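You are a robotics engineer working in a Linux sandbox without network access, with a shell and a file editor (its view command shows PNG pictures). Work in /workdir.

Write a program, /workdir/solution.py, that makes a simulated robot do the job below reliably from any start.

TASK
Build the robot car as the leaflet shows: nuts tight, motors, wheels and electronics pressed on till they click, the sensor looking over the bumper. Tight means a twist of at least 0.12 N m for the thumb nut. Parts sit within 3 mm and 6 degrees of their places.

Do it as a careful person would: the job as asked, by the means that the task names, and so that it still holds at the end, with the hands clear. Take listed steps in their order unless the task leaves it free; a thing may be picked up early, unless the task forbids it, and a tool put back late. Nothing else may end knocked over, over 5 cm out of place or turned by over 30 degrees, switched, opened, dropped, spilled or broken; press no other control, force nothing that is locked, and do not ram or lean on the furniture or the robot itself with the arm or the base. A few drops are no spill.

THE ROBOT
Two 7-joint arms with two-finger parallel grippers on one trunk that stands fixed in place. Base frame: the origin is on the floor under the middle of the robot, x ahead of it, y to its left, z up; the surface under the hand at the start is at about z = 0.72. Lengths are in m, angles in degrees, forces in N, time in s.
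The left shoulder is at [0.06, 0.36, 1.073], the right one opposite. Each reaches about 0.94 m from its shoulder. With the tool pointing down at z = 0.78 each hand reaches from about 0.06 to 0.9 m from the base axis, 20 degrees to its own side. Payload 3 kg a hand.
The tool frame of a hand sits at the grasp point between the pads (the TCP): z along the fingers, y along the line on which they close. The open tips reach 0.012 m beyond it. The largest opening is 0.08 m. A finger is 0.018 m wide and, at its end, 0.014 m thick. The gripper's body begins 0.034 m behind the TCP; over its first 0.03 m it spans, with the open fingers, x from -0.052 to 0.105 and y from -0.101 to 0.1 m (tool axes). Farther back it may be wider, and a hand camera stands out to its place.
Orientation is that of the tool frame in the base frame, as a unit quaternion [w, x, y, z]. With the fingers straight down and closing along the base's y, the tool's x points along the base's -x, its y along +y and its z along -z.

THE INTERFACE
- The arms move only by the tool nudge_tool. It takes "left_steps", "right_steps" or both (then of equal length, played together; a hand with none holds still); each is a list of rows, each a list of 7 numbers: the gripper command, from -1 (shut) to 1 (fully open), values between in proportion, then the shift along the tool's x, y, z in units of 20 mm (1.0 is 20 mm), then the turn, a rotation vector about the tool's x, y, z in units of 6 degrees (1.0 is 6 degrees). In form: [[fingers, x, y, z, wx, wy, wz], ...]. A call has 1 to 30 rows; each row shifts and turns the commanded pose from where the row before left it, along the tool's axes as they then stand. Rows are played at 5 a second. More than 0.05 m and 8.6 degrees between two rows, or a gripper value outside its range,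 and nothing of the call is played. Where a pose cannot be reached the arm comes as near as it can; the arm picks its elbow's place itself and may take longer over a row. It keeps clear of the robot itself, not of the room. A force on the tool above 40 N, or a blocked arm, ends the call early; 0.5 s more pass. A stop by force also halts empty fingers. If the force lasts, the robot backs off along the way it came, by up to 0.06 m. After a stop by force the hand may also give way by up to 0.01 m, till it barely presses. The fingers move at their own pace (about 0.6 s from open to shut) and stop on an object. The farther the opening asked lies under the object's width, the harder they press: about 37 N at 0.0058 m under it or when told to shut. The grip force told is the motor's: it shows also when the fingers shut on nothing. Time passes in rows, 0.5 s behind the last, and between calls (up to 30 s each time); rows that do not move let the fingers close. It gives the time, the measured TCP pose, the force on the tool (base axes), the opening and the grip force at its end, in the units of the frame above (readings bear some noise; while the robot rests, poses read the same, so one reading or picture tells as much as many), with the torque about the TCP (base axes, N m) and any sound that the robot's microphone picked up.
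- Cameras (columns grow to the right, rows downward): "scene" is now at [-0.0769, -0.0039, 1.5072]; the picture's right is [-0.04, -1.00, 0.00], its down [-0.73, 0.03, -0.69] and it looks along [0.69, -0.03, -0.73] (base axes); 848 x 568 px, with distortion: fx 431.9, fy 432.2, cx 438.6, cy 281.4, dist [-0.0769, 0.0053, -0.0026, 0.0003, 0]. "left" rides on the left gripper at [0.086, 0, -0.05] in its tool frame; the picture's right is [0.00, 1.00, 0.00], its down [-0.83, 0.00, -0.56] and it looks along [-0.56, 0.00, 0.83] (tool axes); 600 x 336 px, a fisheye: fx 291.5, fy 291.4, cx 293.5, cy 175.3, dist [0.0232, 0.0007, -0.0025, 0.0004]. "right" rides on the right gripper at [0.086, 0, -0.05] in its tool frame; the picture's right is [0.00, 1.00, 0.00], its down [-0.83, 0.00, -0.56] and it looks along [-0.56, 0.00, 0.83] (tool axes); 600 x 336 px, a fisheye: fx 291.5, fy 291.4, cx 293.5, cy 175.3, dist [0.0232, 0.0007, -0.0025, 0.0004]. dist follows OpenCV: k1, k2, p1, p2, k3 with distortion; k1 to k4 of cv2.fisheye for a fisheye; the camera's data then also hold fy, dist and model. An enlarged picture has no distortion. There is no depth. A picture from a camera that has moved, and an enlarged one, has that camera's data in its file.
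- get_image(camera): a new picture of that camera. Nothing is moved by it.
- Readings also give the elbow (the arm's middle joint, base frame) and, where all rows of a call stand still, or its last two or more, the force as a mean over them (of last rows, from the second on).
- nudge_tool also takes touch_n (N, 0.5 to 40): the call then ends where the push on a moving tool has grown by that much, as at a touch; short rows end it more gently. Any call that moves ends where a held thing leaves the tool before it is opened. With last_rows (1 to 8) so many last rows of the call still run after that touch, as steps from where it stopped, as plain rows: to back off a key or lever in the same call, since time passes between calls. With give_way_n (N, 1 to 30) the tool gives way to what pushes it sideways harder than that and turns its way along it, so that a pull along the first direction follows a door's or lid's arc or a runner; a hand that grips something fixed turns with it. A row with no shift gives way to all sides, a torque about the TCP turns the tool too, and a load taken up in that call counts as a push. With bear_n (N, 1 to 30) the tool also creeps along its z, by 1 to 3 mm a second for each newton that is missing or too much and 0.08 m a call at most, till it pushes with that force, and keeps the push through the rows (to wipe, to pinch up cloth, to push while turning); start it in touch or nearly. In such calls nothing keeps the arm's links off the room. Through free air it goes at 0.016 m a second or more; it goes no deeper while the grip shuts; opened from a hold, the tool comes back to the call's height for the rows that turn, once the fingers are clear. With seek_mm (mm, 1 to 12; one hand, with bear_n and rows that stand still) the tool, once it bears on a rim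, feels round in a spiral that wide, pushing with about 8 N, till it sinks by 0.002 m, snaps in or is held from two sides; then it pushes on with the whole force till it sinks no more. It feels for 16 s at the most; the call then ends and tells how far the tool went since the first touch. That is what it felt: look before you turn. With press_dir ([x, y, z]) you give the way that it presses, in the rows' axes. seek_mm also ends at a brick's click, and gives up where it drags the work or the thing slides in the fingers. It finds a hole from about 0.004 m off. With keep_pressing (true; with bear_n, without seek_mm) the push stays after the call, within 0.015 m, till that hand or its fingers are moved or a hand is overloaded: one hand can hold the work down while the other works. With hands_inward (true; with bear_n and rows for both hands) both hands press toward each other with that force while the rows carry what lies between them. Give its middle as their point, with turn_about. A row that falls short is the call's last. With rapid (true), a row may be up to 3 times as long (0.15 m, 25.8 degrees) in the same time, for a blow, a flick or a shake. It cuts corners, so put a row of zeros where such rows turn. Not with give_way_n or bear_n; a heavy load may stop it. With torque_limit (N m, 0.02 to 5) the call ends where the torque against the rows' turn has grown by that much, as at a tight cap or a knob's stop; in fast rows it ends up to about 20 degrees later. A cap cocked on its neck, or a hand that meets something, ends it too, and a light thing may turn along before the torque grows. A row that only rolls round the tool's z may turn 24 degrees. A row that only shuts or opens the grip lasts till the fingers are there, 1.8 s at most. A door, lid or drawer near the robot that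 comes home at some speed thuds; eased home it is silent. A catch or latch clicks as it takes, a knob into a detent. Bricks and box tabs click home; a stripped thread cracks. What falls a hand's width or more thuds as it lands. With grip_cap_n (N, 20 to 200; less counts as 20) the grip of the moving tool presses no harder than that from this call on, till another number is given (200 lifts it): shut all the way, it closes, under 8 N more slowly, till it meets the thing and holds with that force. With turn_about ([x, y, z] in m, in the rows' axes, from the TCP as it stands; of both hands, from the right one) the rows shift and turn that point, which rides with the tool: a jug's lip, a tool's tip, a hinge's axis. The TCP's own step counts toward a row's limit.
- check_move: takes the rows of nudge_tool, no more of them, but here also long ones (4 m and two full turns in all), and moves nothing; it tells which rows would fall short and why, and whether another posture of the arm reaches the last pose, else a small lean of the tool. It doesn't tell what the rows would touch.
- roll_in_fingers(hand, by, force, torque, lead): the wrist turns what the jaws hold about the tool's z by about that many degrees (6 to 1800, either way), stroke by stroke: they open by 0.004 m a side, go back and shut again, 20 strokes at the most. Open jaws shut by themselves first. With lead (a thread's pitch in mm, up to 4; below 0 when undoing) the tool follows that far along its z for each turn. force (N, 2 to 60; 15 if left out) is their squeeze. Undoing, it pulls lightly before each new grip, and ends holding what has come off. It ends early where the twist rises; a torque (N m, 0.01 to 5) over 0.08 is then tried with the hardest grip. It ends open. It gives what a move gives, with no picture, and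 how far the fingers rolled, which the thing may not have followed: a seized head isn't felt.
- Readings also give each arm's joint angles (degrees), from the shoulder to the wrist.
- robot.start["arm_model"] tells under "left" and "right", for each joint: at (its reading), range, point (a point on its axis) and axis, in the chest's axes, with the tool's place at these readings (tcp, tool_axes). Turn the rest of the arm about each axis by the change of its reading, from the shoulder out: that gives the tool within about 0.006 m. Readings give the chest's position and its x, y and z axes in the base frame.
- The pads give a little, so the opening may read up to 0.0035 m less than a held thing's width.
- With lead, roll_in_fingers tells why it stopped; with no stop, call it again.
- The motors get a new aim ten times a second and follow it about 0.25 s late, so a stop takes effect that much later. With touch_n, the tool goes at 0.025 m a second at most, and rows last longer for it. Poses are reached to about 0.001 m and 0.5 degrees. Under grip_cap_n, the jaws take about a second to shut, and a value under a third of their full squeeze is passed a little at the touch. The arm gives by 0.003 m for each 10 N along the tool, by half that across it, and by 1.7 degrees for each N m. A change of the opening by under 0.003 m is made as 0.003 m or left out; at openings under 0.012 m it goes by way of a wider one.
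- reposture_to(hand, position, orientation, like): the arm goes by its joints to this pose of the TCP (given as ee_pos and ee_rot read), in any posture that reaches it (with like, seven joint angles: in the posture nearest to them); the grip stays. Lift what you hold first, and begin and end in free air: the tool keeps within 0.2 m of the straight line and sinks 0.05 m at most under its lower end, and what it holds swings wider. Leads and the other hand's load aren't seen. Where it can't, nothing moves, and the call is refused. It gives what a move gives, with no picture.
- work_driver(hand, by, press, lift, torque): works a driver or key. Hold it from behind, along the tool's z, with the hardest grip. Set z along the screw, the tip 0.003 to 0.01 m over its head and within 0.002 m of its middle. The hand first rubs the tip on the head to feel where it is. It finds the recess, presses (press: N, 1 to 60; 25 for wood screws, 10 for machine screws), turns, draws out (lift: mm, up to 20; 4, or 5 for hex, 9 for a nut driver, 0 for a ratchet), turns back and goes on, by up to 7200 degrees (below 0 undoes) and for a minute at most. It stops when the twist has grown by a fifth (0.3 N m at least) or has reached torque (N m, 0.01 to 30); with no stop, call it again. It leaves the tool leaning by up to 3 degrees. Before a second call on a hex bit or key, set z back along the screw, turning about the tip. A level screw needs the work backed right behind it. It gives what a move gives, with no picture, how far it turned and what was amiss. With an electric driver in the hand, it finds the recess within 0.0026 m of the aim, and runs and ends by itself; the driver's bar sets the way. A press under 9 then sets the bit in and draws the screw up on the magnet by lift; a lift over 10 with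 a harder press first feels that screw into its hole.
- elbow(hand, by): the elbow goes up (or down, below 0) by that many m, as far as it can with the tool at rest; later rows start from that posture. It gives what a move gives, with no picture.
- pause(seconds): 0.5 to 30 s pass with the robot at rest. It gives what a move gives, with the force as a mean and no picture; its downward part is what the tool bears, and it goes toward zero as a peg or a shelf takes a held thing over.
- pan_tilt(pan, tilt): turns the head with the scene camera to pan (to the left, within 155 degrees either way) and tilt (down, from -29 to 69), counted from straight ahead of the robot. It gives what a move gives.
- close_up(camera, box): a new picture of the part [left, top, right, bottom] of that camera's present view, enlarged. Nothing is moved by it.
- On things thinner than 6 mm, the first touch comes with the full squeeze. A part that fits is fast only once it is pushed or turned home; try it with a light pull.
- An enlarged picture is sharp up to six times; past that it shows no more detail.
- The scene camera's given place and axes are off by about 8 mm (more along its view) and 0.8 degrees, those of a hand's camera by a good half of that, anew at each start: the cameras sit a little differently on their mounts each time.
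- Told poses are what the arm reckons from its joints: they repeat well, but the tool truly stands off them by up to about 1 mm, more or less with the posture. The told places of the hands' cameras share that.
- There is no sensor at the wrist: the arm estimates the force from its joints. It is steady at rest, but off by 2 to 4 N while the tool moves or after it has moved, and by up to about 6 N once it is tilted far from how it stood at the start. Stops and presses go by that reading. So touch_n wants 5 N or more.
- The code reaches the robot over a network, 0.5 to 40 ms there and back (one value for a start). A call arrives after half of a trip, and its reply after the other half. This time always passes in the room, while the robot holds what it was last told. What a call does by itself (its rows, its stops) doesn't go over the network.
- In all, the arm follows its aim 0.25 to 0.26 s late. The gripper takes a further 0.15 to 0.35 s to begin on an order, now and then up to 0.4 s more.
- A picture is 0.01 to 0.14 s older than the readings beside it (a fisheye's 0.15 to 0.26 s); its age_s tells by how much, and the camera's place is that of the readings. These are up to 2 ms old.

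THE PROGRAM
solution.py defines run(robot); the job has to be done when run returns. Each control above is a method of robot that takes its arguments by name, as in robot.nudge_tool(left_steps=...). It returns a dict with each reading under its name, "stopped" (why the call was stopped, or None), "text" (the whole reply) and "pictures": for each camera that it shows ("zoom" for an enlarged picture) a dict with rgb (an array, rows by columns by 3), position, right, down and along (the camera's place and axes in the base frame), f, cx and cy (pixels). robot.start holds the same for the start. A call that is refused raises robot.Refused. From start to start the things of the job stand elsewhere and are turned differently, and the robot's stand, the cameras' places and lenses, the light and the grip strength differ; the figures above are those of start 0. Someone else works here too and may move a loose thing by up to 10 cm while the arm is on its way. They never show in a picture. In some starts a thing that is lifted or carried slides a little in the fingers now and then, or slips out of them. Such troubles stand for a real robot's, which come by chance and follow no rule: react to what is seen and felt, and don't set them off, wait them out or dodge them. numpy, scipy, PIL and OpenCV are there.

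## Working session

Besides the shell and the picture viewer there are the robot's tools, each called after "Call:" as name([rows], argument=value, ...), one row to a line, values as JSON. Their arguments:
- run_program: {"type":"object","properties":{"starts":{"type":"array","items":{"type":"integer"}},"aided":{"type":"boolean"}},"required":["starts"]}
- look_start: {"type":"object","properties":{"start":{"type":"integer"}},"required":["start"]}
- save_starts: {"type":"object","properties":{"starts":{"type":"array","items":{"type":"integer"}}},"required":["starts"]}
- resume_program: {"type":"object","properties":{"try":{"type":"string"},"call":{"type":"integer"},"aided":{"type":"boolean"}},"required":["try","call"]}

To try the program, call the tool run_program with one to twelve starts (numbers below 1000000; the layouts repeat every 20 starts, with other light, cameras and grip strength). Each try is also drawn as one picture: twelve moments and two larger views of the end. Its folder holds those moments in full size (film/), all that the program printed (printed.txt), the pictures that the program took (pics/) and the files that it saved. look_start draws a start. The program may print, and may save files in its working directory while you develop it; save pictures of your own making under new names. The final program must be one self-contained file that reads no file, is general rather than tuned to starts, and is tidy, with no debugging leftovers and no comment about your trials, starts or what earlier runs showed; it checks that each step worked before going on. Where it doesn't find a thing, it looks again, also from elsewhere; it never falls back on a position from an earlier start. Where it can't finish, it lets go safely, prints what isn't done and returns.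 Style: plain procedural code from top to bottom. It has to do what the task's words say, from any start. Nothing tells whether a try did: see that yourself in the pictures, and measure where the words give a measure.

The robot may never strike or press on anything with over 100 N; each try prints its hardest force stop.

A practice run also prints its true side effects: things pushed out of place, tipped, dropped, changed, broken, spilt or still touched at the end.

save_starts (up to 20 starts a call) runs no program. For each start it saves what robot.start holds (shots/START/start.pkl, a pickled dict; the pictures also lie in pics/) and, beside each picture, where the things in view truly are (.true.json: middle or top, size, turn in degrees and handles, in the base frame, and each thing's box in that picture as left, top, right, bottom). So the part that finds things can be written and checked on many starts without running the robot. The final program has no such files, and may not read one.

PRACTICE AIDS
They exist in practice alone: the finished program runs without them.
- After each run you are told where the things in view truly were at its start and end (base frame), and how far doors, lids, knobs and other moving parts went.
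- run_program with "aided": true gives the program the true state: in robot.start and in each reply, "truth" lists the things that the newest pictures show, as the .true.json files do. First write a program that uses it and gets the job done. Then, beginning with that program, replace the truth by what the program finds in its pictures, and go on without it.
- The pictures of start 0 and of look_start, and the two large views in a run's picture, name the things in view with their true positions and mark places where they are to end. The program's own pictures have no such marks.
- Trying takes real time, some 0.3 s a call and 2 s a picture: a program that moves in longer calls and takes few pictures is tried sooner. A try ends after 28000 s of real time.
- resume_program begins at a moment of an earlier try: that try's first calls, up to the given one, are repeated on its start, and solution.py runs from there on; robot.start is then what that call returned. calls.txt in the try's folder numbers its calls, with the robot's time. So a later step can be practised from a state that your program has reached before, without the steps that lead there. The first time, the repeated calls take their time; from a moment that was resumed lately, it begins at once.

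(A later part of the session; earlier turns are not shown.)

```bash
cd /workdir; ls; wc -l src/*.py dev/*.py; cat dev/mk.sh; cat src/a_shapes.py
```

```text
dev
pics
runs
shots
solution.py
src
start0
   265 src/a_shapes.py
    43 src/a_zparts.py
   183 src/b_vision.py
   147 src/c_robot.py
   189 src/d_find.py
    59 src/e_plan.py
   132 src/f_handle.py
    34 src/g_run.py
    25 dev/cal1.py
    76 dev/cal2.py
     9 dev/cal3.py
    33 dev/e2.py
    41 dev/e3.py
    41 dev/e4.py
    22 dev/e5.py
    24 dev/e6.py
    80 dev/fitparts.py
    70 dev/lib0.py
    10 dev/m8.py
    67 dev/meas.py
    16 dev/refit.py
    13 dev/sheet.py
    52 dev/tv.py
   152 dev/vis.py
    26 dev/z_cal.py
    88 dev/z_dev.py
  1897 total
#!/bin/bash
# usage: mk.sh 'python statements appended'
cd /workdir; cat src/[a-y]_*.py dev/z_dev.py > solution.py; echo "$1" >> solution.py; python -c "exec(open('solution.py').read())"
"""Builds the robot car of the leaflet.

Every part is a small model of convex pieces. The head camera finds the parts by colour and outline, the hand cameras
measure them by fitting the models' edges, and a planner picks a grip that can be reached and touches nothing else.
Lengths are in mm and angles in degrees; a pose is a 4 x 4 matrix. In each part's own axes z is up and -x is the
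car's front.
"""
import itertools

import cv2
import numpy as np
from numpy.linalg import inv, norm
from scipy.optimize import least_squares
from scipy.spatial import ConvexHull
from scipy.spatial.transform import Rotation

HANDS = ("left", "right")
SIDE = {"left": 1, "right": -1}
UP = np.array([0.0, 0.0, 1.0])
MAT = (-205, 125, -310, 310)  # its edges in the chassis' x and y
LEAFLET_FOOT = 156.0  # the least x of the leaflet, which leans back behind the mat
PLATE_OVER_MAT = 28.0
MAT_OVER_TABLE = 20.0
CLEARANCE = 110.0  # the height over the chassis at which the hands travel

# What is known of the robot and the table at present; filled by run().
now = {}


class Trouble(Exception):
    """A step did not go as it should."""


# ---------------------------------------------------------------- poses

def frame(shift=(0, 0, 0), turn=(0, 0, 0)):
    pose = np.eye(4)
    pose[:3, :3] = Rotation.from_rotvec(turn, degrees=True).as_matrix()
    pose[:3, 3] = shift
    return pose


def about(axis, angle):
    return frame(turn=np.eye(3)["xyz".index(axis)] * angle)


def apply(pose, points):
    return np.asarray(points, float) @ pose[:3, :3].T + pose[:3, 3]


def turn_of(pose):
    return Rotation.from_matrix(pose[:3, :3]).as_rotvec(degrees=True)


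def placed(pose, position):
    pose = pose.copy()
    pose[:3, 3] = position
    return pose


def stepped(pose, step):
    """The pose shifted by step[:3] and turned by step[3:] about its own origin, both in the outer axes."""
    return placed(frame(turn=step[3:]) @ pose, pose[:3, 3] + step[:3])


def step_between(start, end):
    return np.r_[end[:3, 3] - start[:3, 3], turn_of(end @ inv(start))]


def lifted(pose, height):
    return frame(UP * height) @ pose


DOWN = about("y", 180)


# ---------------------------------------------------------------- shapes

def outline(u0, u1, v0, v1, radius=0.0):
    if not radius:
        return np.array([[u0, v0], [u1, v0], [u1, v1], [u0, v1]], float)
    corners = ((u1 - radius, v1 - radius), (u0 + radius, v1 - radius), (u0 + radius, v0 + radius),
               (u1 - radius, v0 + radius))
    angles = [np.radians(np.linspace(0, 90, 6) + 90 * k) for k in range(4)]
    return np.vstack([corner + radius * np.c_[np.cos(a), np.sin(a)] for corner, a in zip(corners, angles)])


def circle(u, v, radius):
    angles = np.linspace(0, 2 * np.pi, 32 if radius > 4 else 16, endpoint=False)
    return np.c_[u + radius * np.cos(angles), v + radius * np.sin(angles)]


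def level(flat, height, axis=2):
    return np.insert(np.asarray(flat, float), axis, height, axis=1)


def prism(flat, low, high, axis=2):
    return np.r_[level(flat, low, axis), level(flat, high, axis)]


def box(x0, x1, y0, y1, z0, z1, radius=0.0):
    return prism(outline(x0, x1, y0, y1, radius), z0, z1)


def rod(u, v, profile, axis=2):
    return np.vstack([level(circle(u, v, radius), height, axis) for height, radius in profile])


def pocket(x0, x1, y0, y1, z0, z1):
    """Four walls with a lead-in at the top."""
    walls = []
    for axis, ends, span in ((1, (x0, x1), (y0, y1)), (0, (y0, y1), (x0, x1))):
        for end, inward in zip(ends, (1, -1)):
            section = [(end, z0), (end + 2 * inward, z0), (end + 2 * inward, z1 - 2.5), (end + 0.8 * inward, z1),
                       (end, z1)]
            walls.append(("soft", prism(section, *span, axis)))
    return walls


def mark(flat, height, axis=2, facing=1):
    return "mark", level(flat, height, axis), np.eye(3)[axis] * facing


def build(pieces):
    """Edges and solids of a shape. A 'hard' piece shows its creases, a 'soft' one only its silhouette, a 'plain' one
    shows nothing and only hides, and a 'mark' is a flat outline."""
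    edges, solids, corners, wires = [], [], [], []
    for style, points, *facing in pieces:
        if style == "mark":
            edges += [(*a, *b, *facing[0], *facing[0], 1) for a, b in zip(points, np.roll(points, -1, 0))]
            wires.append(points)
            continue
        hull = ConvexHull(points)
        planes = hull.equations
        solids.append(np.unique(planes.round(5), axis=0))
        corners.append(points[hull.vertices])
        for face, k in itertools.product(range(len(planes)), range(3)):
            other = hull.neighbors[face, k]
            bend = planes[face, :3] @ planes[other, :3]
            if other > face and bend < 0.99995:
                a, b = points[np.delete(hull.simplices[face], k)]
                wires.append(np.linspace(a, b, int(norm(b - a) / 4) + 2))
                if style != "plain":
                    edges.append((*a, *b, *planes[face, :3], *planes[other, :3], style == "hard" and bend < 0.6))
    edges = np.array(edges, float).reshape(-1, 13)
    points = np.unique(np.vstack(wires).round(2), axis=0)
    middle = (points.min(0) + points.max(0)) / 2
    return dict(a=edges[:, :3], b=edges[:, 3:6], faces=(edges[:, 6:9], edges[:, 9:12]), crease=edges[:, 12] > 0,
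                solids=solids, corners=corners, points=points, middle=middle,
                radius=norm(points - middle, axis=1).max())


STUDS = [(x, y) for x in (78, -66) for y in (19, -19)]
STUD_TOP = 37.4


def chassis_shape():
    pieces = [("hard", box(-96, 96, -50, 50, -3.5, 0, 8.3)), mark(circle(-60, 0, 2.7), 0), mark(circle(36, 0, 2.7), 0)]
    pieces += pocket(-53, -10.7, -36.7, 36.7, 0, 5.5)
    for x, y in STUDS:
        pieces += [("soft", rod(x, y, [(27.5, 2.5), (35.65, 2.5), (STUD_TOP, 1.4)])),
                   ("plain", rod(x, y, [(0, 2.3), (27.5, 2.3)])), mark(circle(x, y, 1.4), STUD_TOP + 0.01)]
    for y in (38, -38):
        pieces += pocket(14.5, 81, y - 11.85, y + 11.85, 0, 5.6) + [mark(outline(24, 60, y - 7.5, y + 7.5), 0)]
    pieces += [("soft", rod(-88, y, [(0, 2.45), (6.8, 2.45), (8.8, 1.45)])) for y in (32, -32)]
    return build(pieces)


def motor_shape(side):
    def can(x0, x1, radius, half):
        angles = np.linspace(-1, 1, 7) * np.arcsin(half / radius)
        arc = radius * np.c_[np.sin(angles), np.cos(angles)]
        return "soft", prism(np.r_[arc, -arc] + (0, 11.1), x0, x1, 0)

    shaft = [(side * y, radius) for y, radius in ((13.3, 2.75), (20.8, 2.75), (22.6, 1.75))]
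    return build([("soft", prism(outline(-30.5, 5.9, 0, 22.2, 2.6), -9.45, 9.45, 1)),
                  can(5.9, 17.6, 11.1, 8.76), can(17.6, 30.75, 10, 7.74),
                  ("soft", rod(-19.5, 11.1, [(side * 9.45, 4.2), (side * 13.3, 4.2)], 1)),
                  ("soft", rod(-19.5, 11.1, shaft, 1)), mark(outline(-14, -1, -9.45, 9.45), 22.3)]
                 + [mark(outline(-14, -1, 3, 22.2), 9.55 * s, 1, s) for s in (1, -1)])


def wheel_shape():
    """The hub's bore is on the side of -y."""
    half = [(12.25, 29.7), (11.75, 30.75), (7.95, 32.6)]
    return build([("soft", rod(0, 0, half + [(0, 33.1)] + [(-y, r) for y, r in half], 1))]
                 + [mark(circle(0, 0, radius), 12.8 * s, 1, s) for radius in (24.8, 22.9) for s in (1, -1)])


def battery_shape():
    rings = [level(outline(-18.7 + k, 18.7 - k, k, 19.3 - k, 9.6 - k), y, 1)
             for y, k in ((-33.9, 1.2), (-32.7, 0), (32.7, 0), (33.9, 1.2))]
    return build([("soft", np.vstack(rings)), mark(outline(-8.5, 8.5, -22, 22), 19.35)])


def deck_shape():
    pieces = [("hard", box(-84, 84, -28, 28, 0, 3.4, 6))] + pocket(-48.8, -22.2, -8.42, 8.42, 3.4, 10)
    for s in (1, -1):
        pieces += [("soft", box(-55, 55, s * 25.7, s * 28, 3.4, 9.4))]
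        pieces += [mark(circle(x, s * 19, 2.83), 3.4) for x in (-72, 72)]
        for x in (0, 52):
            pieces += [("hard", rod(x, s * 19, [(3.4, 2.95), (12.25, 2.95)])),
                       ("soft", rod(x, s * 19, [(12.25, 1.47), (15.7, 1.47), (17.2, 0.7)]))]
    return build(pieces)


def servo_shape():
    return build([("hard", box(-11.3, 11.3, -5.9, 5.9, 0, 22.1)), ("hard", box(-16, 16, -5.9, 5.9, 15.1, 17.5)),
                  ("hard", rod(-5.5, 0, [(22.1, 5.9), (26, 5.9)])), ("soft", rod(1.45, 0, [(22.1, 2.8), (26, 2.8)])),
                  ("soft", rod(-5.5, 0, [(26, 2.43), (30, 2.43), (31.2, 1.63)]))])


def board_shape():
    return build([("hard", box(-30, 30, -24, 24, 0, 1.6, 3)), ("soft", box(-19.3, 19.3, 19.3, 23.75, 1.6, 10)),
                  ("soft", box(-14.25, 14.25, -23.75, -19.3, 1.6, 10)), ("soft", box(22.8, 30.15, -4.4, 4.4, 1.6, 4.8)),
                  mark(outline(-3, 9, -6, 6), 2.9), mark(circle(14, -11, 2.4), 7.6)]
                 + [mark(circle(x, y, 1.75), 1.6) for x in (26, -26) for y in (19, -19)])


def shield_shape():
    return build([("hard", box(-26, 26, -24, 24, 8.2, 9.86, 2.5)), ("soft", box(-17.7, 17.7, 20.2, 22.7, 9.86, 16.2)),
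                  ("soft", box(-12.6, 12.6, -22.7, -20.2, 9.86, 16.2)), ("hard", box(-24.9, -16.9, -21, 21, 9.86, 18.9)),
                  ("soft", box(-5, 13, -10, 10, 9.86, 18.7)), ("plain", box(-17, 17, 21.1, 21.8, 0, 8.2)),
                  ("plain", box(-12, 12, -21.8, -21.1, 0, 8.2))]
                 + [mark(circle(-20.9, y, 1.9), 19) for y in np.arange(-17.5, 18, 7)])


def sensor_shape():
    pieces = [("hard", box(-10.1, 10.1, -13, 13, 0, 6.7, 3)), ("hard", box(-0.55, 1, -22.4, 22.4, 8.7, 29.7)),
              ("hard", prism(outline(-23.4, 23.4, 8.3, 30.2, 1), 1, 5, 0))]
    for y in (13, -13):
        pieces += [("soft", rod(y, 19.2, [(-12.5, 8), (-0.55, 8)], 0)), mark(circle(y, 19.2, 6.4), -12.51, 0, -1)]
    return build(pieces)


def tube_shape(radius, height, bore):
    return build([("hard", rod(0, 0, [(0, radius), (height, radius)])), mark(circle(0, 0, bore), height),
                  mark(circle(0, 0, bore), 0, 2, -1)])


def finger_shape():
    """The finger on the side of +y, with its pad at y = 0."""
    return build([("plain", box(-9, 9, 0, 14.2, -6.1, 12)), ("plain", box(-10.5, 10.5, 11, 26, -34, -22)),
                  ("plain", np.r_[level(outline(-9, 9, 8.5, 14.2), -6.1), level(outline(-10.5, 10.5, 18, 26), -22)])])


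def pads_shape(width):
    """The edges of both fingertips that the hand's camera sees."""
    lines = np.array([[(8.75, 9.4, -4.5), (8.75, 9.4, 8)], [(8.75, 2, 9.08), (8.75, 13, 9.08)],
                      [(8.75, 2, -6.09), (8.75, 8, -6.09)], [(-8.75, 1.5, -6.09), (-8.75, 7, -6.09)],
                      [(8.75, 14.22, -3.5), (8.75, 14.22, 7)]]) + (0, width / 2, 0)
    return build([("mark", line * (1, s, 1), (1, 0, 0)) for line in lines for s in (1, -1)])


SHAPES = {
    "chassis": chassis_shape(), "red motor": motor_shape(1), "blue motor": motor_shape(-1), "wheel": wheel_shape(),
    "bumper": build([("hard", box(-6.5, 6.5, -45.9, 45.9, 0, 13.8, 5.2))]
                    + [mark(circle(0, y, 2.94), 13.8) for y in (32, -32)]),
    "battery": battery_shape(), "spacer": tube_shape(6.1, 26, 3.6), "deck": deck_shape(),
    "nut": tube_shape(8.85, 10.6, 2.58), "servo": servo_shape(), "board": board_shape(), "shield": shield_shape(),
    "sensor": sensor_shape(), "finger": finger_shape(),
    "palm": build([("plain", box(-25, 25, -101, 101, -110, -34)), ("plain", box(-52, -25, -18, 18, -85, -42)),
                   ("plain", box(25, 106, -15, 15, -95, -45)), ("plain", box(-50, 50, -50, 50, -230, -110))]),
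    "cradle": build([("plain", box(-26, 26, -20, 20, -33, -18))]),
}
```

```bash
cd /workdir; cat src/a_zparts.py src/b_vision.py
```

```text
# colour, share: the colour that covers at least that share of the part in a picture; band: a second colour.
# period: the turn about the upright after which it looks the same. stands: the height of its origin over the mat.
# pads: where the pads' middle goes (x, y) and how low the fingertips. widths: the part's width there for each way that
# the tool may face. lead: how far the part goes from where it first meets the car to its seat.
def facings(along_x=None, along_y=None):
    return {facing: width for facing, width in ((0, along_y), (180, along_y), (90, along_x), (-90, along_x)) if width}


def all_round(width):
    return {facing: width for facing in range(0, 360, 15)}


MOTOR = dict(colour="yellow", share=0.25, period=360, stands=0, pads=(0.1, 0, 7), widths=facings(61.2, 18.9), lead=5.6)
PARTS = {
    "chassis": dict(period=360),
    "deck": dict(colour="white", share=0.5, period=360, stands=0, pads=(0, 0, 1.2), widths=facings(None, 56), lead=11.4),
    "wheel": dict(colour="black", share=0.5, period=180, stands=33, pads=(0, 0, -7), widths=facings(66), lead=10),
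    "battery": dict(colour="blue", share=0.3, period=180, stands=0, pads=(0, 0, 7), widths=facings(37.4, 67.8), lead=5.5),
    "board": dict(colour="green", share=0.2, period=360, stands=7.4, pads=(0, 0, -0.5), widths=facings(None, 48), lead=5),
    "shield": dict(colour="purple", share=0.08, period=360, stands=0, pads=(0, 0, 10.8), widths=facings(None, 45.4),
                   lead=8.2),
    "bumper": dict(colour="black", share=0.6, period=180, stands=0, pads=(0, 0, 2.5), widths=facings(13), lead=8.8),
    "red motor": dict(MOTOR, band="red"),
    "blue motor": dict(MOTOR, band="blue"),
    "servo": dict(colour="blue", share=0.4, period=360, stands=0, pads=(0, 0, 9), widths=facings(None, 11.8), lead=6.6),
    "sensor": dict(colour="white", share=0.1, period=360, stands=0, pads=(2, 0, 12), widths=facings(None, 46.8), lead=5),
    "spacer": dict(colour="black", share=0.6, period=1, stands=0, pads=(0, 0, 12), widths=all_round(12.2),
                   lead=STUD_TOP),
    "nut": dict(colour="brass", share=0.25, period=1, stands=0, pads=(0, 0, 3), widths=all_round(17.7), lead=8),
}
COUNT = {"wheel": 2, "spacer": 4, "nut": 4}

# The leaflet's steps: the part, what it goes on, and its seat there.
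STEPS = [
    ("red motor", "chassis", frame((47.75, 38, 0))), ("blue motor", "chassis", frame((47.75, -38, 0))),
    ("wheel", "red motor", frame((-19.5, 25.6, 11.1))), ("wheel", "blue motor", frame((-19.5, -25.6, 11.1), UP * 180)),
    ("bumper", "chassis", frame((-88, 0, 0))), ("battery", "chassis", frame((-31.85, 0, 0))),
    *[("spacer", "chassis", frame((x, y, 0))) for x, y in STUDS], ("deck", "chassis", frame((6, 0, 26))),
    *[("nut", "chassis", frame((x, y, 29.4))) for x, y in STUDS],
    ("servo", "deck", frame((-35.5, 0, 3.4))), ("board", "deck", frame((26, 0, 12.25))),
    ("shield", "board", frame((0, 0, 1.8))), ("sensor", "servo", frame((-5.5, 0, 26))),
]


# ---------------------------------------------------------------- fitting shapes to pictures

def camera_pose(picture):
    axes = np.c_[picture["right"], picture["down"], picture["along"]]
    return frame(np.array(picture["position"]) * 1000, Rotation.from_matrix(axes).as_rotvec(degrees=True))


def view_of(picture, told, mount):
    """A picture made ready for fitting. 'told' is the camera's pose as the robot gives it, 'eye' the corrected one."""
    image = cv2.GaussianBlur(np.sqrt(picture["rgb"].astype(np.float32) / 255 + 0.01) * 255, (0, 0), 0.7)
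    return dict(told=told, eye=told @ mount, f=picture["f"], rgb=picture["rgb"], image=image,
                centre=np.array([picture["cx"], picture["cy"]]), blockers=[])


def project(view, points):
    seen = apply(inv(view["eye"]), points)
    return view["centre"] + view["f"] * seen[..., :2] / np.maximum(seen[..., 2:], 1)


def ray_point(view, pixel, height):
    """Where the ray of that pixel meets the level plane at that height."""
    ray = view["eye"][:3, :3] @ np.r_[(pixel - view["centre"]) / view["f"], 1]
    return view["eye"][:3, 3] + ray * (height - view["eye"][2, 3]) / ray[2]


def pixel_size(view, shape, pose):
    return max(apply(inv(view["eye"]) @ pose, shape["middle"])[2], 30) / view["f"]


def hidden(shape, eye, points, grow):
    rays = points - eye
    length = norm(rays, axis=1)
    result = np.zeros(len(points), bool)
    off_axis = norm(np.cross(rays, shape["middle"] - eye), axis=1) / length
    near = np.nonzero(off_axis < shape["radius"] + 2)[0]
    for planes in shape["solids"] if len(near) else ():
        slope = rays[near] @ planes[:, :3].T + 1e-9
        hit = -(planes[:, :3] @ eye + planes[:, 3] - grow) / slope
        enter, leave = np.where(slope < 0, hit, -np.inf).max(1), np.where(slope > 0, hit, np.inf).min(1)
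        result[near] |= (enter < leave) & (enter * length[near] < length[near] - 0.25) & (leave > 0)
    return result


def visible_edges(view, shape, pose, gap=4.0):
    """Points on the edges that the view should show: where they are, their pixels and the edges' normals there."""
    eye = apply(inv(pose), view["eye"][:3, 3])
    first, second = (((eye - shape["a"]) * face).sum(1) > 0 for face in shape["faces"])
    shown = (first != second) | (first & second & shape["crease"])
    a, b = shape["a"][shown], shape["b"][shown]
    span = project(view, apply(pose, b)) - project(view, apply(pose, a))
    lengths = np.clip(norm(span, axis=1), 1e-6, 2000)
    ends = np.r_[0, np.cumsum(lengths)]
    stops = np.arange(gap / 2, ends[-1], gap)
    edge = np.searchsorted(ends, stops) - 1
    local = a[edge] + (b - a)[edge] * ((stops - ends[edge]) / lengths[edge])[:, None]
    points = apply(pose, local)
    pixels = project(view, points)
    keep = ((pixels > 4) & (pixels < np.array(view["image"].shape[1::-1]) - 5)).all(1)
    keep[keep] = ~hidden(shape, eye, local[keep], -0.05)
    for other, where, grow in view["blockers"]:
        back = inv(where)
        keep[keep] = ~hidden(other, apply(back, view["eye"][:3, 3]), apply(back, points[keep]), grow)
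    normals = span[edge[keep]][:, ::-1] * (-1, 1)
    return points[keep], pixels[keep], normals / (norm(normals, axis=1)[:, None] + 1e-9)


def nearest_edges(image, pixels, normals, reach):
    """For each point, how far along its normal the picture's best edge lies, and how strong that is."""
    steps = np.arange(-reach - 1.5, reach + 1.51, 0.5)
    profile = 0
    for aside in (-1.5, 0, 1.5):
        at = (pixels + aside * normals[:, ::-1] * (1, -1))[:, None] + steps[None, :, None] * normals[:, None]
        profile += cv2.remap(image, at.astype(np.float32), None, cv2.INTER_LINEAR, borderMode=cv2.BORDER_REPLICATE) / 3
    slope, steps = norm(profile[:, 4:] - profile[:, :-4], axis=2), steps[3:-3]
    before, here, after = slope[:, :-2], slope[:, 1:-1], slope[:, 2:]
    merit = ((here >= before) & (here > after)) * here / (here + 15) * np.exp(-0.5 * (steps / reach) ** 2)
    best = np.arange(len(pixels)), merit.argmax(1)
    fine = 0.25 * (before - after)[best] / np.minimum((before - 2 * here + after)[best], -1e-6)
    found = merit[best] > 0
    return np.where(found, steps[best[1]] + fine, 0), np.where(found, here[best], 0)


def edge_equations(view, shape, pose, reach):
    """Weighted least-squares rows that tie a small step of the pose to the edges found within reach pixels."""
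    points, pixels, normals = visible_edges(view, shape, pose)
    if len(points) < 8:
        return np.zeros((0, 6)), np.zeros(0)
    offsets, strength = nearest_edges(view["image"], pixels, normals, reach)
    seen = apply(inv(view["eye"]), points)
    pull = np.c_[normals, -(normals * seen[:, :2]).sum(1) / seen[:, 2]] * (view["f"] / seen[:, 2:])
    pull = pull @ view["eye"][:3, :3].T
    noise = np.hypot(0.5, 0.15 / pixel_size(view, shape, pose)) * np.sqrt(max(len(points) / 60, 1))
    weight = np.clip(strength / 15, 0, 1) / np.sqrt(1 + (3 * offsets / reach) ** 2) / noise
    return np.c_[pull, np.radians(np.cross(points - pose[:3, 3], pull))] * weight[:, None], offsets * weight


def fit(views, shape, guess, spread, reach=2.5, start=None):
    """The pose that lays the shape's edges on those of the pictures. It keeps near the guess by spread (three shifts
    and three turns) and looks for edges up to reach mm away."""
    pose = guess if start is None else start
    stiffness = np.diag(1 / np.array(spread, float))
    for distance in np.geomspace(reach, min(reach, 0.5), 7):
        parts = [edge_equations(view, shape, pose, max(distance / pixel_size(view, shape, pose), 2)) for view in views]
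        rows = np.vstack([p[0] for p in parts] + [stiffness])
        wanted = np.concatenate([p[1] for p in parts] + [stiffness @ step_between(pose, guess)])
        pose = stepped(pose, np.linalg.lstsq(rows, wanted, rcond=None)[0])
    return pose


def edge_maps(image):
    """How clearly each pixel is an edge, from 0 to 1, for twelve directions of the edge's normal."""
    across, down = (cv2.Sobel(image, cv2.CV_32F, *order, scale=0.25) for order in ((1, 0), (0, 1)))
    xx, xy, yy = (cv2.GaussianBlur((a * b).sum(2), (0, 0), 0.8) for a, b in ((across, across), (across, down),
                                                                             (down, down)))
    noise = float(np.sqrt(np.median(xx + yy)))
    maps = []
    for angle in np.arange(12) * np.pi / 12:
        c, s = float(np.cos(angle)), float(np.sin(angle))
        along = np.maximum(c * c * xx + 2 * c * s * xy + s * s * yy, 0)
        clear = np.maximum(np.sqrt(along) - 2 * np.sqrt(np.maximum(xx + yy - along, 0)) - 0.5 * noise, 0)
        maps.append(clear / (clear + 2 * noise + 2))
    return np.array(maps)


def direction_bins(normals):
    return np.round(np.arctan2(normals[:, 1], normals[:, 0]) * 12 / np.pi).astype(int) % 12


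def shrunk(view, scale):
    """The view at a lower resolution, with its edge maps."""
    scale = min(1.0, 2 ** (np.round(2 * np.log2(scale)) / 2))
    sizes = view.setdefault("sizes", {})
    if scale not in sizes:
        image = cv2.resize(view["image"], None, fx=scale, fy=scale, interpolation=cv2.INTER_AREA)
        sizes[scale] = dict(image=image, maps=edge_maps(image))
    return dict(view, f=view["f"] * scale, centre=(view["centre"] + 0.5) * scale - 0.5, **sizes[scale])


def agreement(view, shape, pose):
    """How well the picture shows the shape at that pose, from 0 to 1."""
    small = shrunk(view, pixel_size(view, shape, pose) / 0.3)
    _, pixels, normals = visible_edges(small, shape, pose, 2.0)
    column, row = np.round(pixels).astype(int).T
    return small["maps"][direction_bins(normals), row, column].sum() / max(len(pixels), 30)


def search(view, shape, guesses, reach, keep=1):
    """Slides each guessed pose over the picture by up to reach mm; the best few, moved level to where they match."""
    small = shrunk(view, pixel_size(view, shape, guesses[0]) / max(shape["radius"] / 50, 0.5))
    limit = int(reach / pixel_size(small, shape, guesses[0])) + 1
    maps = np.pad(small["maps"], ((0, 0), (limit, limit), (limit, limit)))
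    windows = np.lib.stride_tricks.sliding_window_view(maps, (2 * limit + 1,) * 2, (1, 2))
    found = []
    for pose in guesses:
        _, pixels, normals = visible_edges(small, shape, pose)
        column, row = np.round(pixels).astype(int).T
        votes = cv2.GaussianBlur(windows[direction_bins(normals), row, column].sum(0), (0, 0), 0.7)
        shift = np.array(np.unravel_index(votes.argmax(), votes.shape))[::-1] - limit
        middle = apply(pose, shape["middle"])
        moved = ray_point(small, project(small, middle) + shift, middle[2]) - middle
        found.append((votes.max() / (len(pixels) + 10), frame(moved) @ pose))
    return [pose for _, pose in sorted(found, key=lambda f: -f[0])[:keep]]


def locate(view, shape, guesses, spread, reach, keep=1):
    """The best match near the guesses, as (agreement, pose)."""
    poses = [fit([view], shape, pose, spread) for pose in search(view, shape, guesses, reach, keep)]
    return max(((agreement(view, shape, pose), pose) for pose in poses), key=lambda f: f[0])


def fit_mount(sightings, car, car_spread, mount_spread):
    """The chassis' pose and the camera's error on its mount that explain where each view shows the chassis."""
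    sure = [np.linalg.qr(edge_equations(view, SHAPES["chassis"], seen, 2)[0], "r") for view, seen in sightings]

    def misfit(x):
        pose, mount = stepped(car, x[:6]), frame(x[6:9], x[9:])
        return np.concatenate([weight @ step_between(seen, view["eye"] @ inv(view["told"] @ mount) @ pose)
                               for weight, (view, seen) in zip(sure, sightings)] + [x / np.r_[car_spread, mount_spread]])

    x = least_squares(misfit, least_squares(misfit, np.zeros(12)).x, loss="soft_l1", f_scale=3).x
    return stepped(car, x[:6]), frame(x[6:9], x[9:])
```

```bash
cd /workdir; cat src/c_robot.py src/d_find.py
```

```text
# ---------------------------------------------------------------- moving and taking pictures

def remember(reply):
    """Keeps a reply's readings."""
    for hand in HANDS:
        if hand + "_ee_pos" in reply:
            w, x, y, z = reply[hand + "_ee_rot"]
            turn = Rotation.from_quat([x, y, z, w]).as_rotvec(degrees=True)
            now["tool"][hand] = frame(np.array(reply[hand + "_ee_pos"]) * 1000, turn)
            now["width"][hand] = reply[hand + "_width"] * 1000
            now["force"][hand] = np.array(reply.get(hand + "_mean force", reply[hand + "_ft_force"]))
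    now["heard"] += str(reply.get("heard", ""))
    return reply


def call(control, **arguments):
    return remember(getattr(now["robot"], control)(**arguments))


def stretch(hand, pose):
    """The distance from the shoulder to the wrist for this pose of the tool."""
    arm = apply(pose, (0, 0, -207)) - now["shoulder"][hand]
    along = arm @ pose[:3, 2]
    return np.hypot(np.sqrt(arm @ arm - along ** 2) - 88, along)


def twist(hand, pose):
    """How far the last joint stands from the middle of its range, and the tool's heading counted without wrapping."""
    arm = apply(pose, (0, 0, -207)) - now["shoulder"][hand]
    middle = np.degrees(np.arctan2(arm[1], arm[0])) - 45 * SIDE[hand]
    heading = np.degrees(np.arctan2(-pose[0, 1] - pose[1, 0], pose[1, 1] - pose[0, 0]))
    off = (heading - middle + 180) % 360 - 180
    return off, middle + off


def reachable(hand, pose):
    return 230 < stretch(hand, pose) < 712 and abs(twist(hand, pose)[0]) < 155


def row(hand, step=np.zeros(6)):
    return [float(v) for v in (now["opening"][hand] / 40 - 1, *(step[:3] / 20), *(step[3:] / 6))]


def line(hand, start, goal, pace):
    """Poses along a straight line, with the wrist turning the way that keeps it off its stop."""
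    yaw = twist(hand, goal)[1] - twist(hand, start)[1]
    lean = turn_of(about("z", -yaw) @ goal @ inv(start))
    shift = goal[:3, 3] - start[:3, 3]
    count = int(max(norm(shift) / pace, (abs(yaw) + norm(lean)) / 8)) + 1
    return [placed(about("z", yaw * t) @ frame(turn=lean * t) @ start, start[:3, 3] + shift * t)
            for t in np.arange(1, count + 1) / count]


def play(hand, rows, **options):
    for first in range(0, len(rows), 30):
        reply = call("nudge_tool", **{hand + "_steps": rows[first:first + 30]}, **options)
        if reply["stopped"]:
            break
    return reply


def move(hand, *goals, pace=45, rest=2, **options):
    """Goes through the poses in turn and rests for so many rows."""
    poses = [now["tool"][hand]]
    for goal in goals:
        poses += line(hand, poses[-1], goal, pace)
    rows = [row(hand, step_between(np.eye(4), inv(a) @ b)) for a, b in zip(poses, poses[1:])]
    return play(hand, rows + [row(hand)] * rest, **options)


def settle(hand, goal):
    """Goes to the pose as exactly as the arm can."""
    for _ in range(4):
        miss = np.abs(step_between(now["tool"][hand], goal))
        if miss[:3].max() < 0.55 and miss[3:].max() < 0.35:
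            break
        move(hand, goal)
    return norm(step_between(now["tool"][hand], goal)[:3]) < 2


def set_opening(hand, opening, **options):
    now["opening"][hand] = float(np.clip(opening, 0, 80))
    return play(hand, [row(hand)] * 6, **options)


def cross(hand, goal):
    """Up over everything on the mat, across, and down to the pose."""
    start, height = now["tool"][hand], now["car"][2, 3] + CLEARANCE
    ends = [lifted(pose, max(height - pose[2, 3], 0)) for pose in (start, goal)]
    far = norm(goal[:2, 3] - start[:2, 3]) > 15 or norm(step_between(start, goal)[3:]) > 10
    reply = move(hand, *ends * int(far), goal)
    if reply["stopped"]:
        raise Trouble(f"the {hand} hand was stopped on its way: {reply['stopped']}")


def park(hand):
    """To the hand's own side, out of the head camera's view."""
    spot = placed(DOWN, now["shoulder"][hand] + (340, 130 * SIDE[hand], -40))
    if norm(now["tool"][hand][:3, 3] - spot[:3, 3]) > 20:
        cross(hand, spot)


def travel(hand, goal):
    for other in HANDS:
        if other != hand:
            park(other)
    cross(hand, goal)


def fingers(tool, width):
    return [(SHAPES["finger"], tool @ about("z", angle) @ frame((0, width / 2, 0))) for angle in (0, 180)]


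def snap(camera, points, margin=8):
    """An enlarged picture of those points."""
    wide = now["wide"][camera]
    eye = camera_pose(wide) if camera == "scene" else now["tool"][camera] @ now["lens"][camera]
    seen = apply(inv(eye @ now["mount"][camera]), points)
    aside = norm(seen[:, :2], axis=1) + 1e-9
    angle = np.minimum(np.arctan2(aside, seen[:, 2]), 1.2)
    radius = angle if wide.get("model") == "fisheye" else np.tan(angle) * (1 + wide["dist"][0] * angle ** 2)
    pixels = (wide["cx"], wide["cy"]) + wide["f"] * seen[:, :2] * (radius / aside)[:, None]
    size, spare = np.array(wide["rgb"].shape[1::-1]), margin * wide["f"] / norm(seen, axis=1).min()
    low, high = np.clip(pixels.min(0) - spare, 0, size), np.clip(pixels.max(0) + spare, 0, size)
    half = np.maximum((high - low) / 2, 45)
    centre = np.clip((low + high) / 2, half, size - half)
    reply = call("close_up", camera=camera, box=[int(v) for v in (*(centre - half), *(centre + half))])
    picture = reply["pictures"]["zoom"]
    return view_of(picture, placed(camera_pose(picture), eye[:3, 3]), now["mount"][camera])


def look(camera, points, apart=(), margin=8):
    """A picture of those points, with the fingers and the other things noted as what may hide them."""
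    view = snap(camera, points, margin)
    view["blockers"] = [(SHAPES[thing["kind"]], pose_of(thing), 0.4) for thing in now["things"]
                        if not any(thing is other for other in apart)]
    if camera in HANDS:
        view["blockers"] += [(*finger, 0.8) for finger in fingers(now["tool"][camera], now["width"][camera])]
    return view


def pose_of(thing):
    """A thing's 'pose' counts from the hand or the thing that it is 'on', or else from the base."""
    on = thing["on"]
    return thing["pose"] if on is None else (now["tool"][on] if on in HANDS else pose_of(on)) @ thing["pose"]


# ---------------------------------------------------------------- finding the car and the parts

# Ranges of hue, saturation and value once the picture is balanced so that the mat has MAT_COLOUR.
MAT_COLOUR = np.array([85, 125, 170], np.float32)
COLOURS = {
    "orange": ((4, 28), (0.6, 1), (110, 999)), "yellow": ((52, 105), (0.22, 1), (80, 999)),
    "brass": ((33, 52), (0.5, 1), (80, 215)), "black": ((0, 360), (0, 1), (0, 84)),
    "blue": ((212, 238), (0.62, 1), (50, 999)), "white": ((0, 360), (0, 0.25), (110, 999)),
    "green": ((125, 185), (0.22, 1), (20, 130)), "purple": ((250, 325), (0.15, 1), (15, 110)),
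    "red": ((0, 12), (0.55, 1), (100, 999)),
}


def colour_mask(view, colour):
    if "hsv" not in view:
        balanced = cv2.GaussianBlur(view["rgb"].astype(np.float32), (0, 0), 1) * MAT_COLOUR / mat_colour(view)
        view["hsv"] = cv2.cvtColor(balanced, cv2.COLOR_RGB2HSV)
    return cv2.inRange(view["hsv"], *np.array(COLOURS[colour], float).T.copy()) > 0


def mat_colour(view):
    rgb = view["rgb"].astype(np.float32)
    bluish = (rgb[..., 2] > 1.2 * rgb[..., 0] + 5) & (rgb[..., 1] > 60)
    return np.median(rgb[bluish], axis=0) if bluish.mean() > 0.01 else MAT_COLOUR


def silhouette(view, shape, pose):
    mask = np.zeros(view["rgb"].shape[:2], np.uint8)
    for corners in shape["corners"]:
        cv2.fillConvexPoly(mask, cv2.convexHull(project(view, apply(pose, corners)).round().astype(np.int32)), 1)
    return mask > 0


def colour_spots(mask, size, count):
    """The pixels round which the mask is densest for a thing of that radius in pixels, best first."""
    scale = min(1.0, 5 / size)
    small = cv2.resize(mask.astype(np.float32), None, fx=scale, fy=scale, interpolation=cv2.INTER_AREA)
    dense = cv2.GaussianBlur(small, (0, 0), 0.45 * size * scale) - cv2.GaussianBlur(small, (0, 0), 1.1 * size * scale)
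    rows, columns = np.nonzero((dense > 0.015) & (dense == cv2.dilate(dense, np.ones((5, 5)))))
    order = np.argsort(-dense[rows, columns])[:count]
    return (np.c_[columns, rows][order] + 0.5) / scale - 0.5


def headings(kind):
    """Turns about the upright, close enough together for the search."""
    return [about("z", angle) for angle in np.arange(0, PARTS[kind]["period"], 6)]


def sight_chassis(view, guess, reach):
    """The chassis near the guess in a picture whose camera may be well off its told place, as (agreement, pose)."""
    shape, spread = SHAPES["chassis"], (20, 20, 20, 1, 1, 3)
    for depth, turns in ((6, (-3, 0, 3)), (2, (0,))):
        flat = frame(guess[:3, 3], UP * turn_of(guess)[2])
        guesses = [stepped(flat, (0, 0, k * depth, 0, 0, turn)) for k in range(-4, 5) for turn in turns]
        guess = fit([view], shape, locate(view, shape, guesses, spread, reach, 3)[1], spread)
    return agreement(view, shape, guess), guess


def find_chassis():
    """The chassis as the head camera sees it; the head looks about if it has to."""
    pan, tilt = now["head"]
    for aside in (0, 35, -35):
        if aside:
            call("pan_tilt", pan=pan + aside, tilt=tilt)
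        wide = now["wide"]["scene"] = call("get_image", camera="scene")["pictures"]["scene"]
        whole = view_of(wide, camera_pose(wide), np.eye(4))
        for spot in colour_spots(colour_mask(whole, "orange"), 30, 3):
            middle = frame(ray_point(whole, spot, now["car"][2, 3]))
            view = snap("scene", apply(middle, box(-110, 110, -110, 110, 0, 1)), 25)
            rough = search(view, SHAPES["chassis"], [middle @ turn for turn in headings("chassis")], 50)[0]
            match, pose = max((sight_chassis(view, rough @ about("z", end), 35) for end in (0, 180)), key=lambda f: f[0])
            if match > 0.4:
                return view, pose
    raise Trouble("the chassis was not found")


def calibrate_hand(hand):
    """Looks at the chassis from several sides to learn how the camera sits. Returns the chassis' pose."""
    shape, side, car, sightings = SHAPES["chassis"], SIDE[hand], now["car"], []
    ahead = placed(np.eye(4), car[:3, 3])
    for x, y, z, yaw in ((-70, 20, 170, 0), (-70, 120, 150, 0), (20, 70, 150, -80), (-10, 40, 160, -140),
                         (-70, -30, 160, 40), (-70, -90, 150, 0), (-120, 10, 115, 0)):
        goal = ahead @ frame((x, y * side, z), (0, 0, yaw * side)) @ DOWN
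        while stretch(hand, goal) > 700:
            goal[:3, 3] += (now["shoulder"][hand] - goal[:3, 3]) * (0.02, 0.02, 0)
        travel(hand, goal)
        view = look(hand, apply(car, shape["points"]), margin=15 if sightings else 45)
        match, seen = sight_chassis(view, car, 30 if sightings else 50)
        if match > 0.4:
            car = car if sightings else placed(about("z", turn_of(seen)[2]), seen[:3, 3])
            sightings.append((view, seen))
    if len(sightings) < 5:
        raise Trouble(f"the {hand} camera did not see the chassis well enough")
    car, now["mount"][hand] = fit_mount(sightings, car, (20, 20, 20, 0.1, 0.1, 5), (8, 8, 8, 0.6, 0.6, 0.6))
    return lifted(car, calibrate_fingers(hand))


def calibrate_fingers(hand):
    """Upright views leave the camera's height on the hand open, so that is taken from a picture of the fingers.
    Returns by how much it raised the camera."""
    for opening in (45, 30, 60):
        set_opening(hand, opening)
        tool, pads = now["tool"][hand], pads_shape(now["width"][hand])
        view = snap(hand, apply(tool, pads["points"]), 14)
        guesses = [tool @ frame((0, 0, z)) for z in np.arange(-18, 18.1, 1.5)]
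        match, seen = locate(view, pads, guesses, (0.3, 1, 3, 0.02, 0.02, 0.02), 2.5, 4)
        if match > 0.4:
            z = (inv(tool) @ seen)[2, 3]
            now["mount"][hand] = inv(now["lens"][hand]) @ frame((0, 0, -z)) @ now["lens"][hand] @ now["mount"][hand]
            return z
    raise Trouble(f"the {hand} camera did not see its fingers")


def calibrate():
    """Brings the three cameras and both arms to agree on where the chassis is."""
    for hand in HANDS:
        park(hand)
    view, seen = find_chassis()
    now["car"] = seen
    cars = {}
    for hand in HANDS:
        cars[hand] = now["car"] = calibrate_hand(hand)
    mean = stepped(cars["left"], step_between(cars["left"], cars["right"]) / 2)
    now["car"] = placed(about("z", turn_of(mean)[2]), mean[:3, 3])
    now["mount"]["scene"] = fit_mount([(view, seen)], now["car"], [0.01] * 6, (10, 10, 20, 1, 1, 1))[1]
    now["things"].append(dict(kind="chassis", pose=now["car"], on=None, fast=True))


def floor_at(point):
    """The height of the mat, or of the table beside it."""
    x, y, _ = apply(inv(now["car"]), point)
    return now["car"][2, 3] - PLATE_OVER_MAT - MAT_OVER_TABLE * (not (MAT[0] < x < MAT[1] and MAT[2] < y < MAT[3]))


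def overview():
    """Two pictures of the mat's halves from the head."""
    for hand in HANDS:
        park(hand)
    return [snap("scene", apply(now["car"], box(-230, 130, -30 * side, 350 * side, -30, 20)), 0) for side in (1, -1)]


def faced(kind, pose):
    """Of the poses in which the part looks the same, the one that is turned most like the car. A wheel stands with
    its hub toward the car."""
    period = PARTS[kind]["period"]
    local = inv(now["car"]) @ pose
    heading = turn_of(local)[2] + 180 * (kind == "wheel" and local[1, 3] < 0)
    return pose @ about("z", -period * np.round(heading / period))


def find(views, kind, margin):
    """The best sighting of a part of that kind that is not a known thing and lies within margin of the mat, as
    (agreement, pose), or None."""
    shape, part, found = SHAPES[kind], PARTS[kind], []
    height = part["stands"] + shape["middle"][2]
    for view in views:
        free = np.zeros(view["rgb"].shape[:2], np.uint8)
        region = level(outline(MAT[0] - margin, MAT[1] + 10, MAT[2] - margin, MAT[3] + margin), height - PLATE_OVER_MAT)
        cv2.fillConvexPoly(free, project(view, apply(now["car"], region)).astype(np.int32), 1)
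        view["blockers"] = [(SHAPES[thing["kind"]], pose_of(thing), 0.4) for thing in now["things"]]
        for other, pose, _ in view["blockers"]:
            free[silhouette(view, other, pose)] = 0
        mask = colour_mask(view, part["colour"]) & (cv2.erode(free, np.ones((5, 5))) > 0)
        for spot in colour_spots(mask, shape["radius"] / pixel_size(view, SHAPES["chassis"], now["car"]), 6):
            floor = floor_at(ray_point(view, spot, now["car"][2, 3] - PLATE_OVER_MAT + height))
            middle = ray_point(view, spot, floor + height)
            guesses = [frame(middle) @ turn @ frame(-shape["middle"]) for turn in headings(kind)]
            match, pose = locate(view, shape, guesses, (5, 5, 0.3, 0.1, 0.1, 4), 5 + shape["radius"] / 3, 4)
            inside = silhouette(view, shape, pose)
            share = mask[inside].sum() / max(inside.sum(), 1)
            banded = "band" not in part or colour_mask(view, part["band"])[inside].sum() > 0.05 * inside.sum()
            if match > 0.25 and share > part["share"] and banded:
                found.append((match, faced(kind, pose)))
    return max(found, key=lambda f: f[0], default=None)


def find_parts():
    """Finds anew, from the head, all parts that are not on the car."""
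    views = overview()
    now["things"] = [thing for thing in now["things"] if thing.get("fast")]
    for margin in (10, 120):
        for kind in list(PARTS)[1:]:
            while sum(thing["kind"] == kind for thing in now["things"]) < COUNT.get(kind, 1):
                found = find(views, kind, margin)
                if found is None:
                    break
                now["things"].append(dict(kind=kind, pose=found[1], on=None))
```

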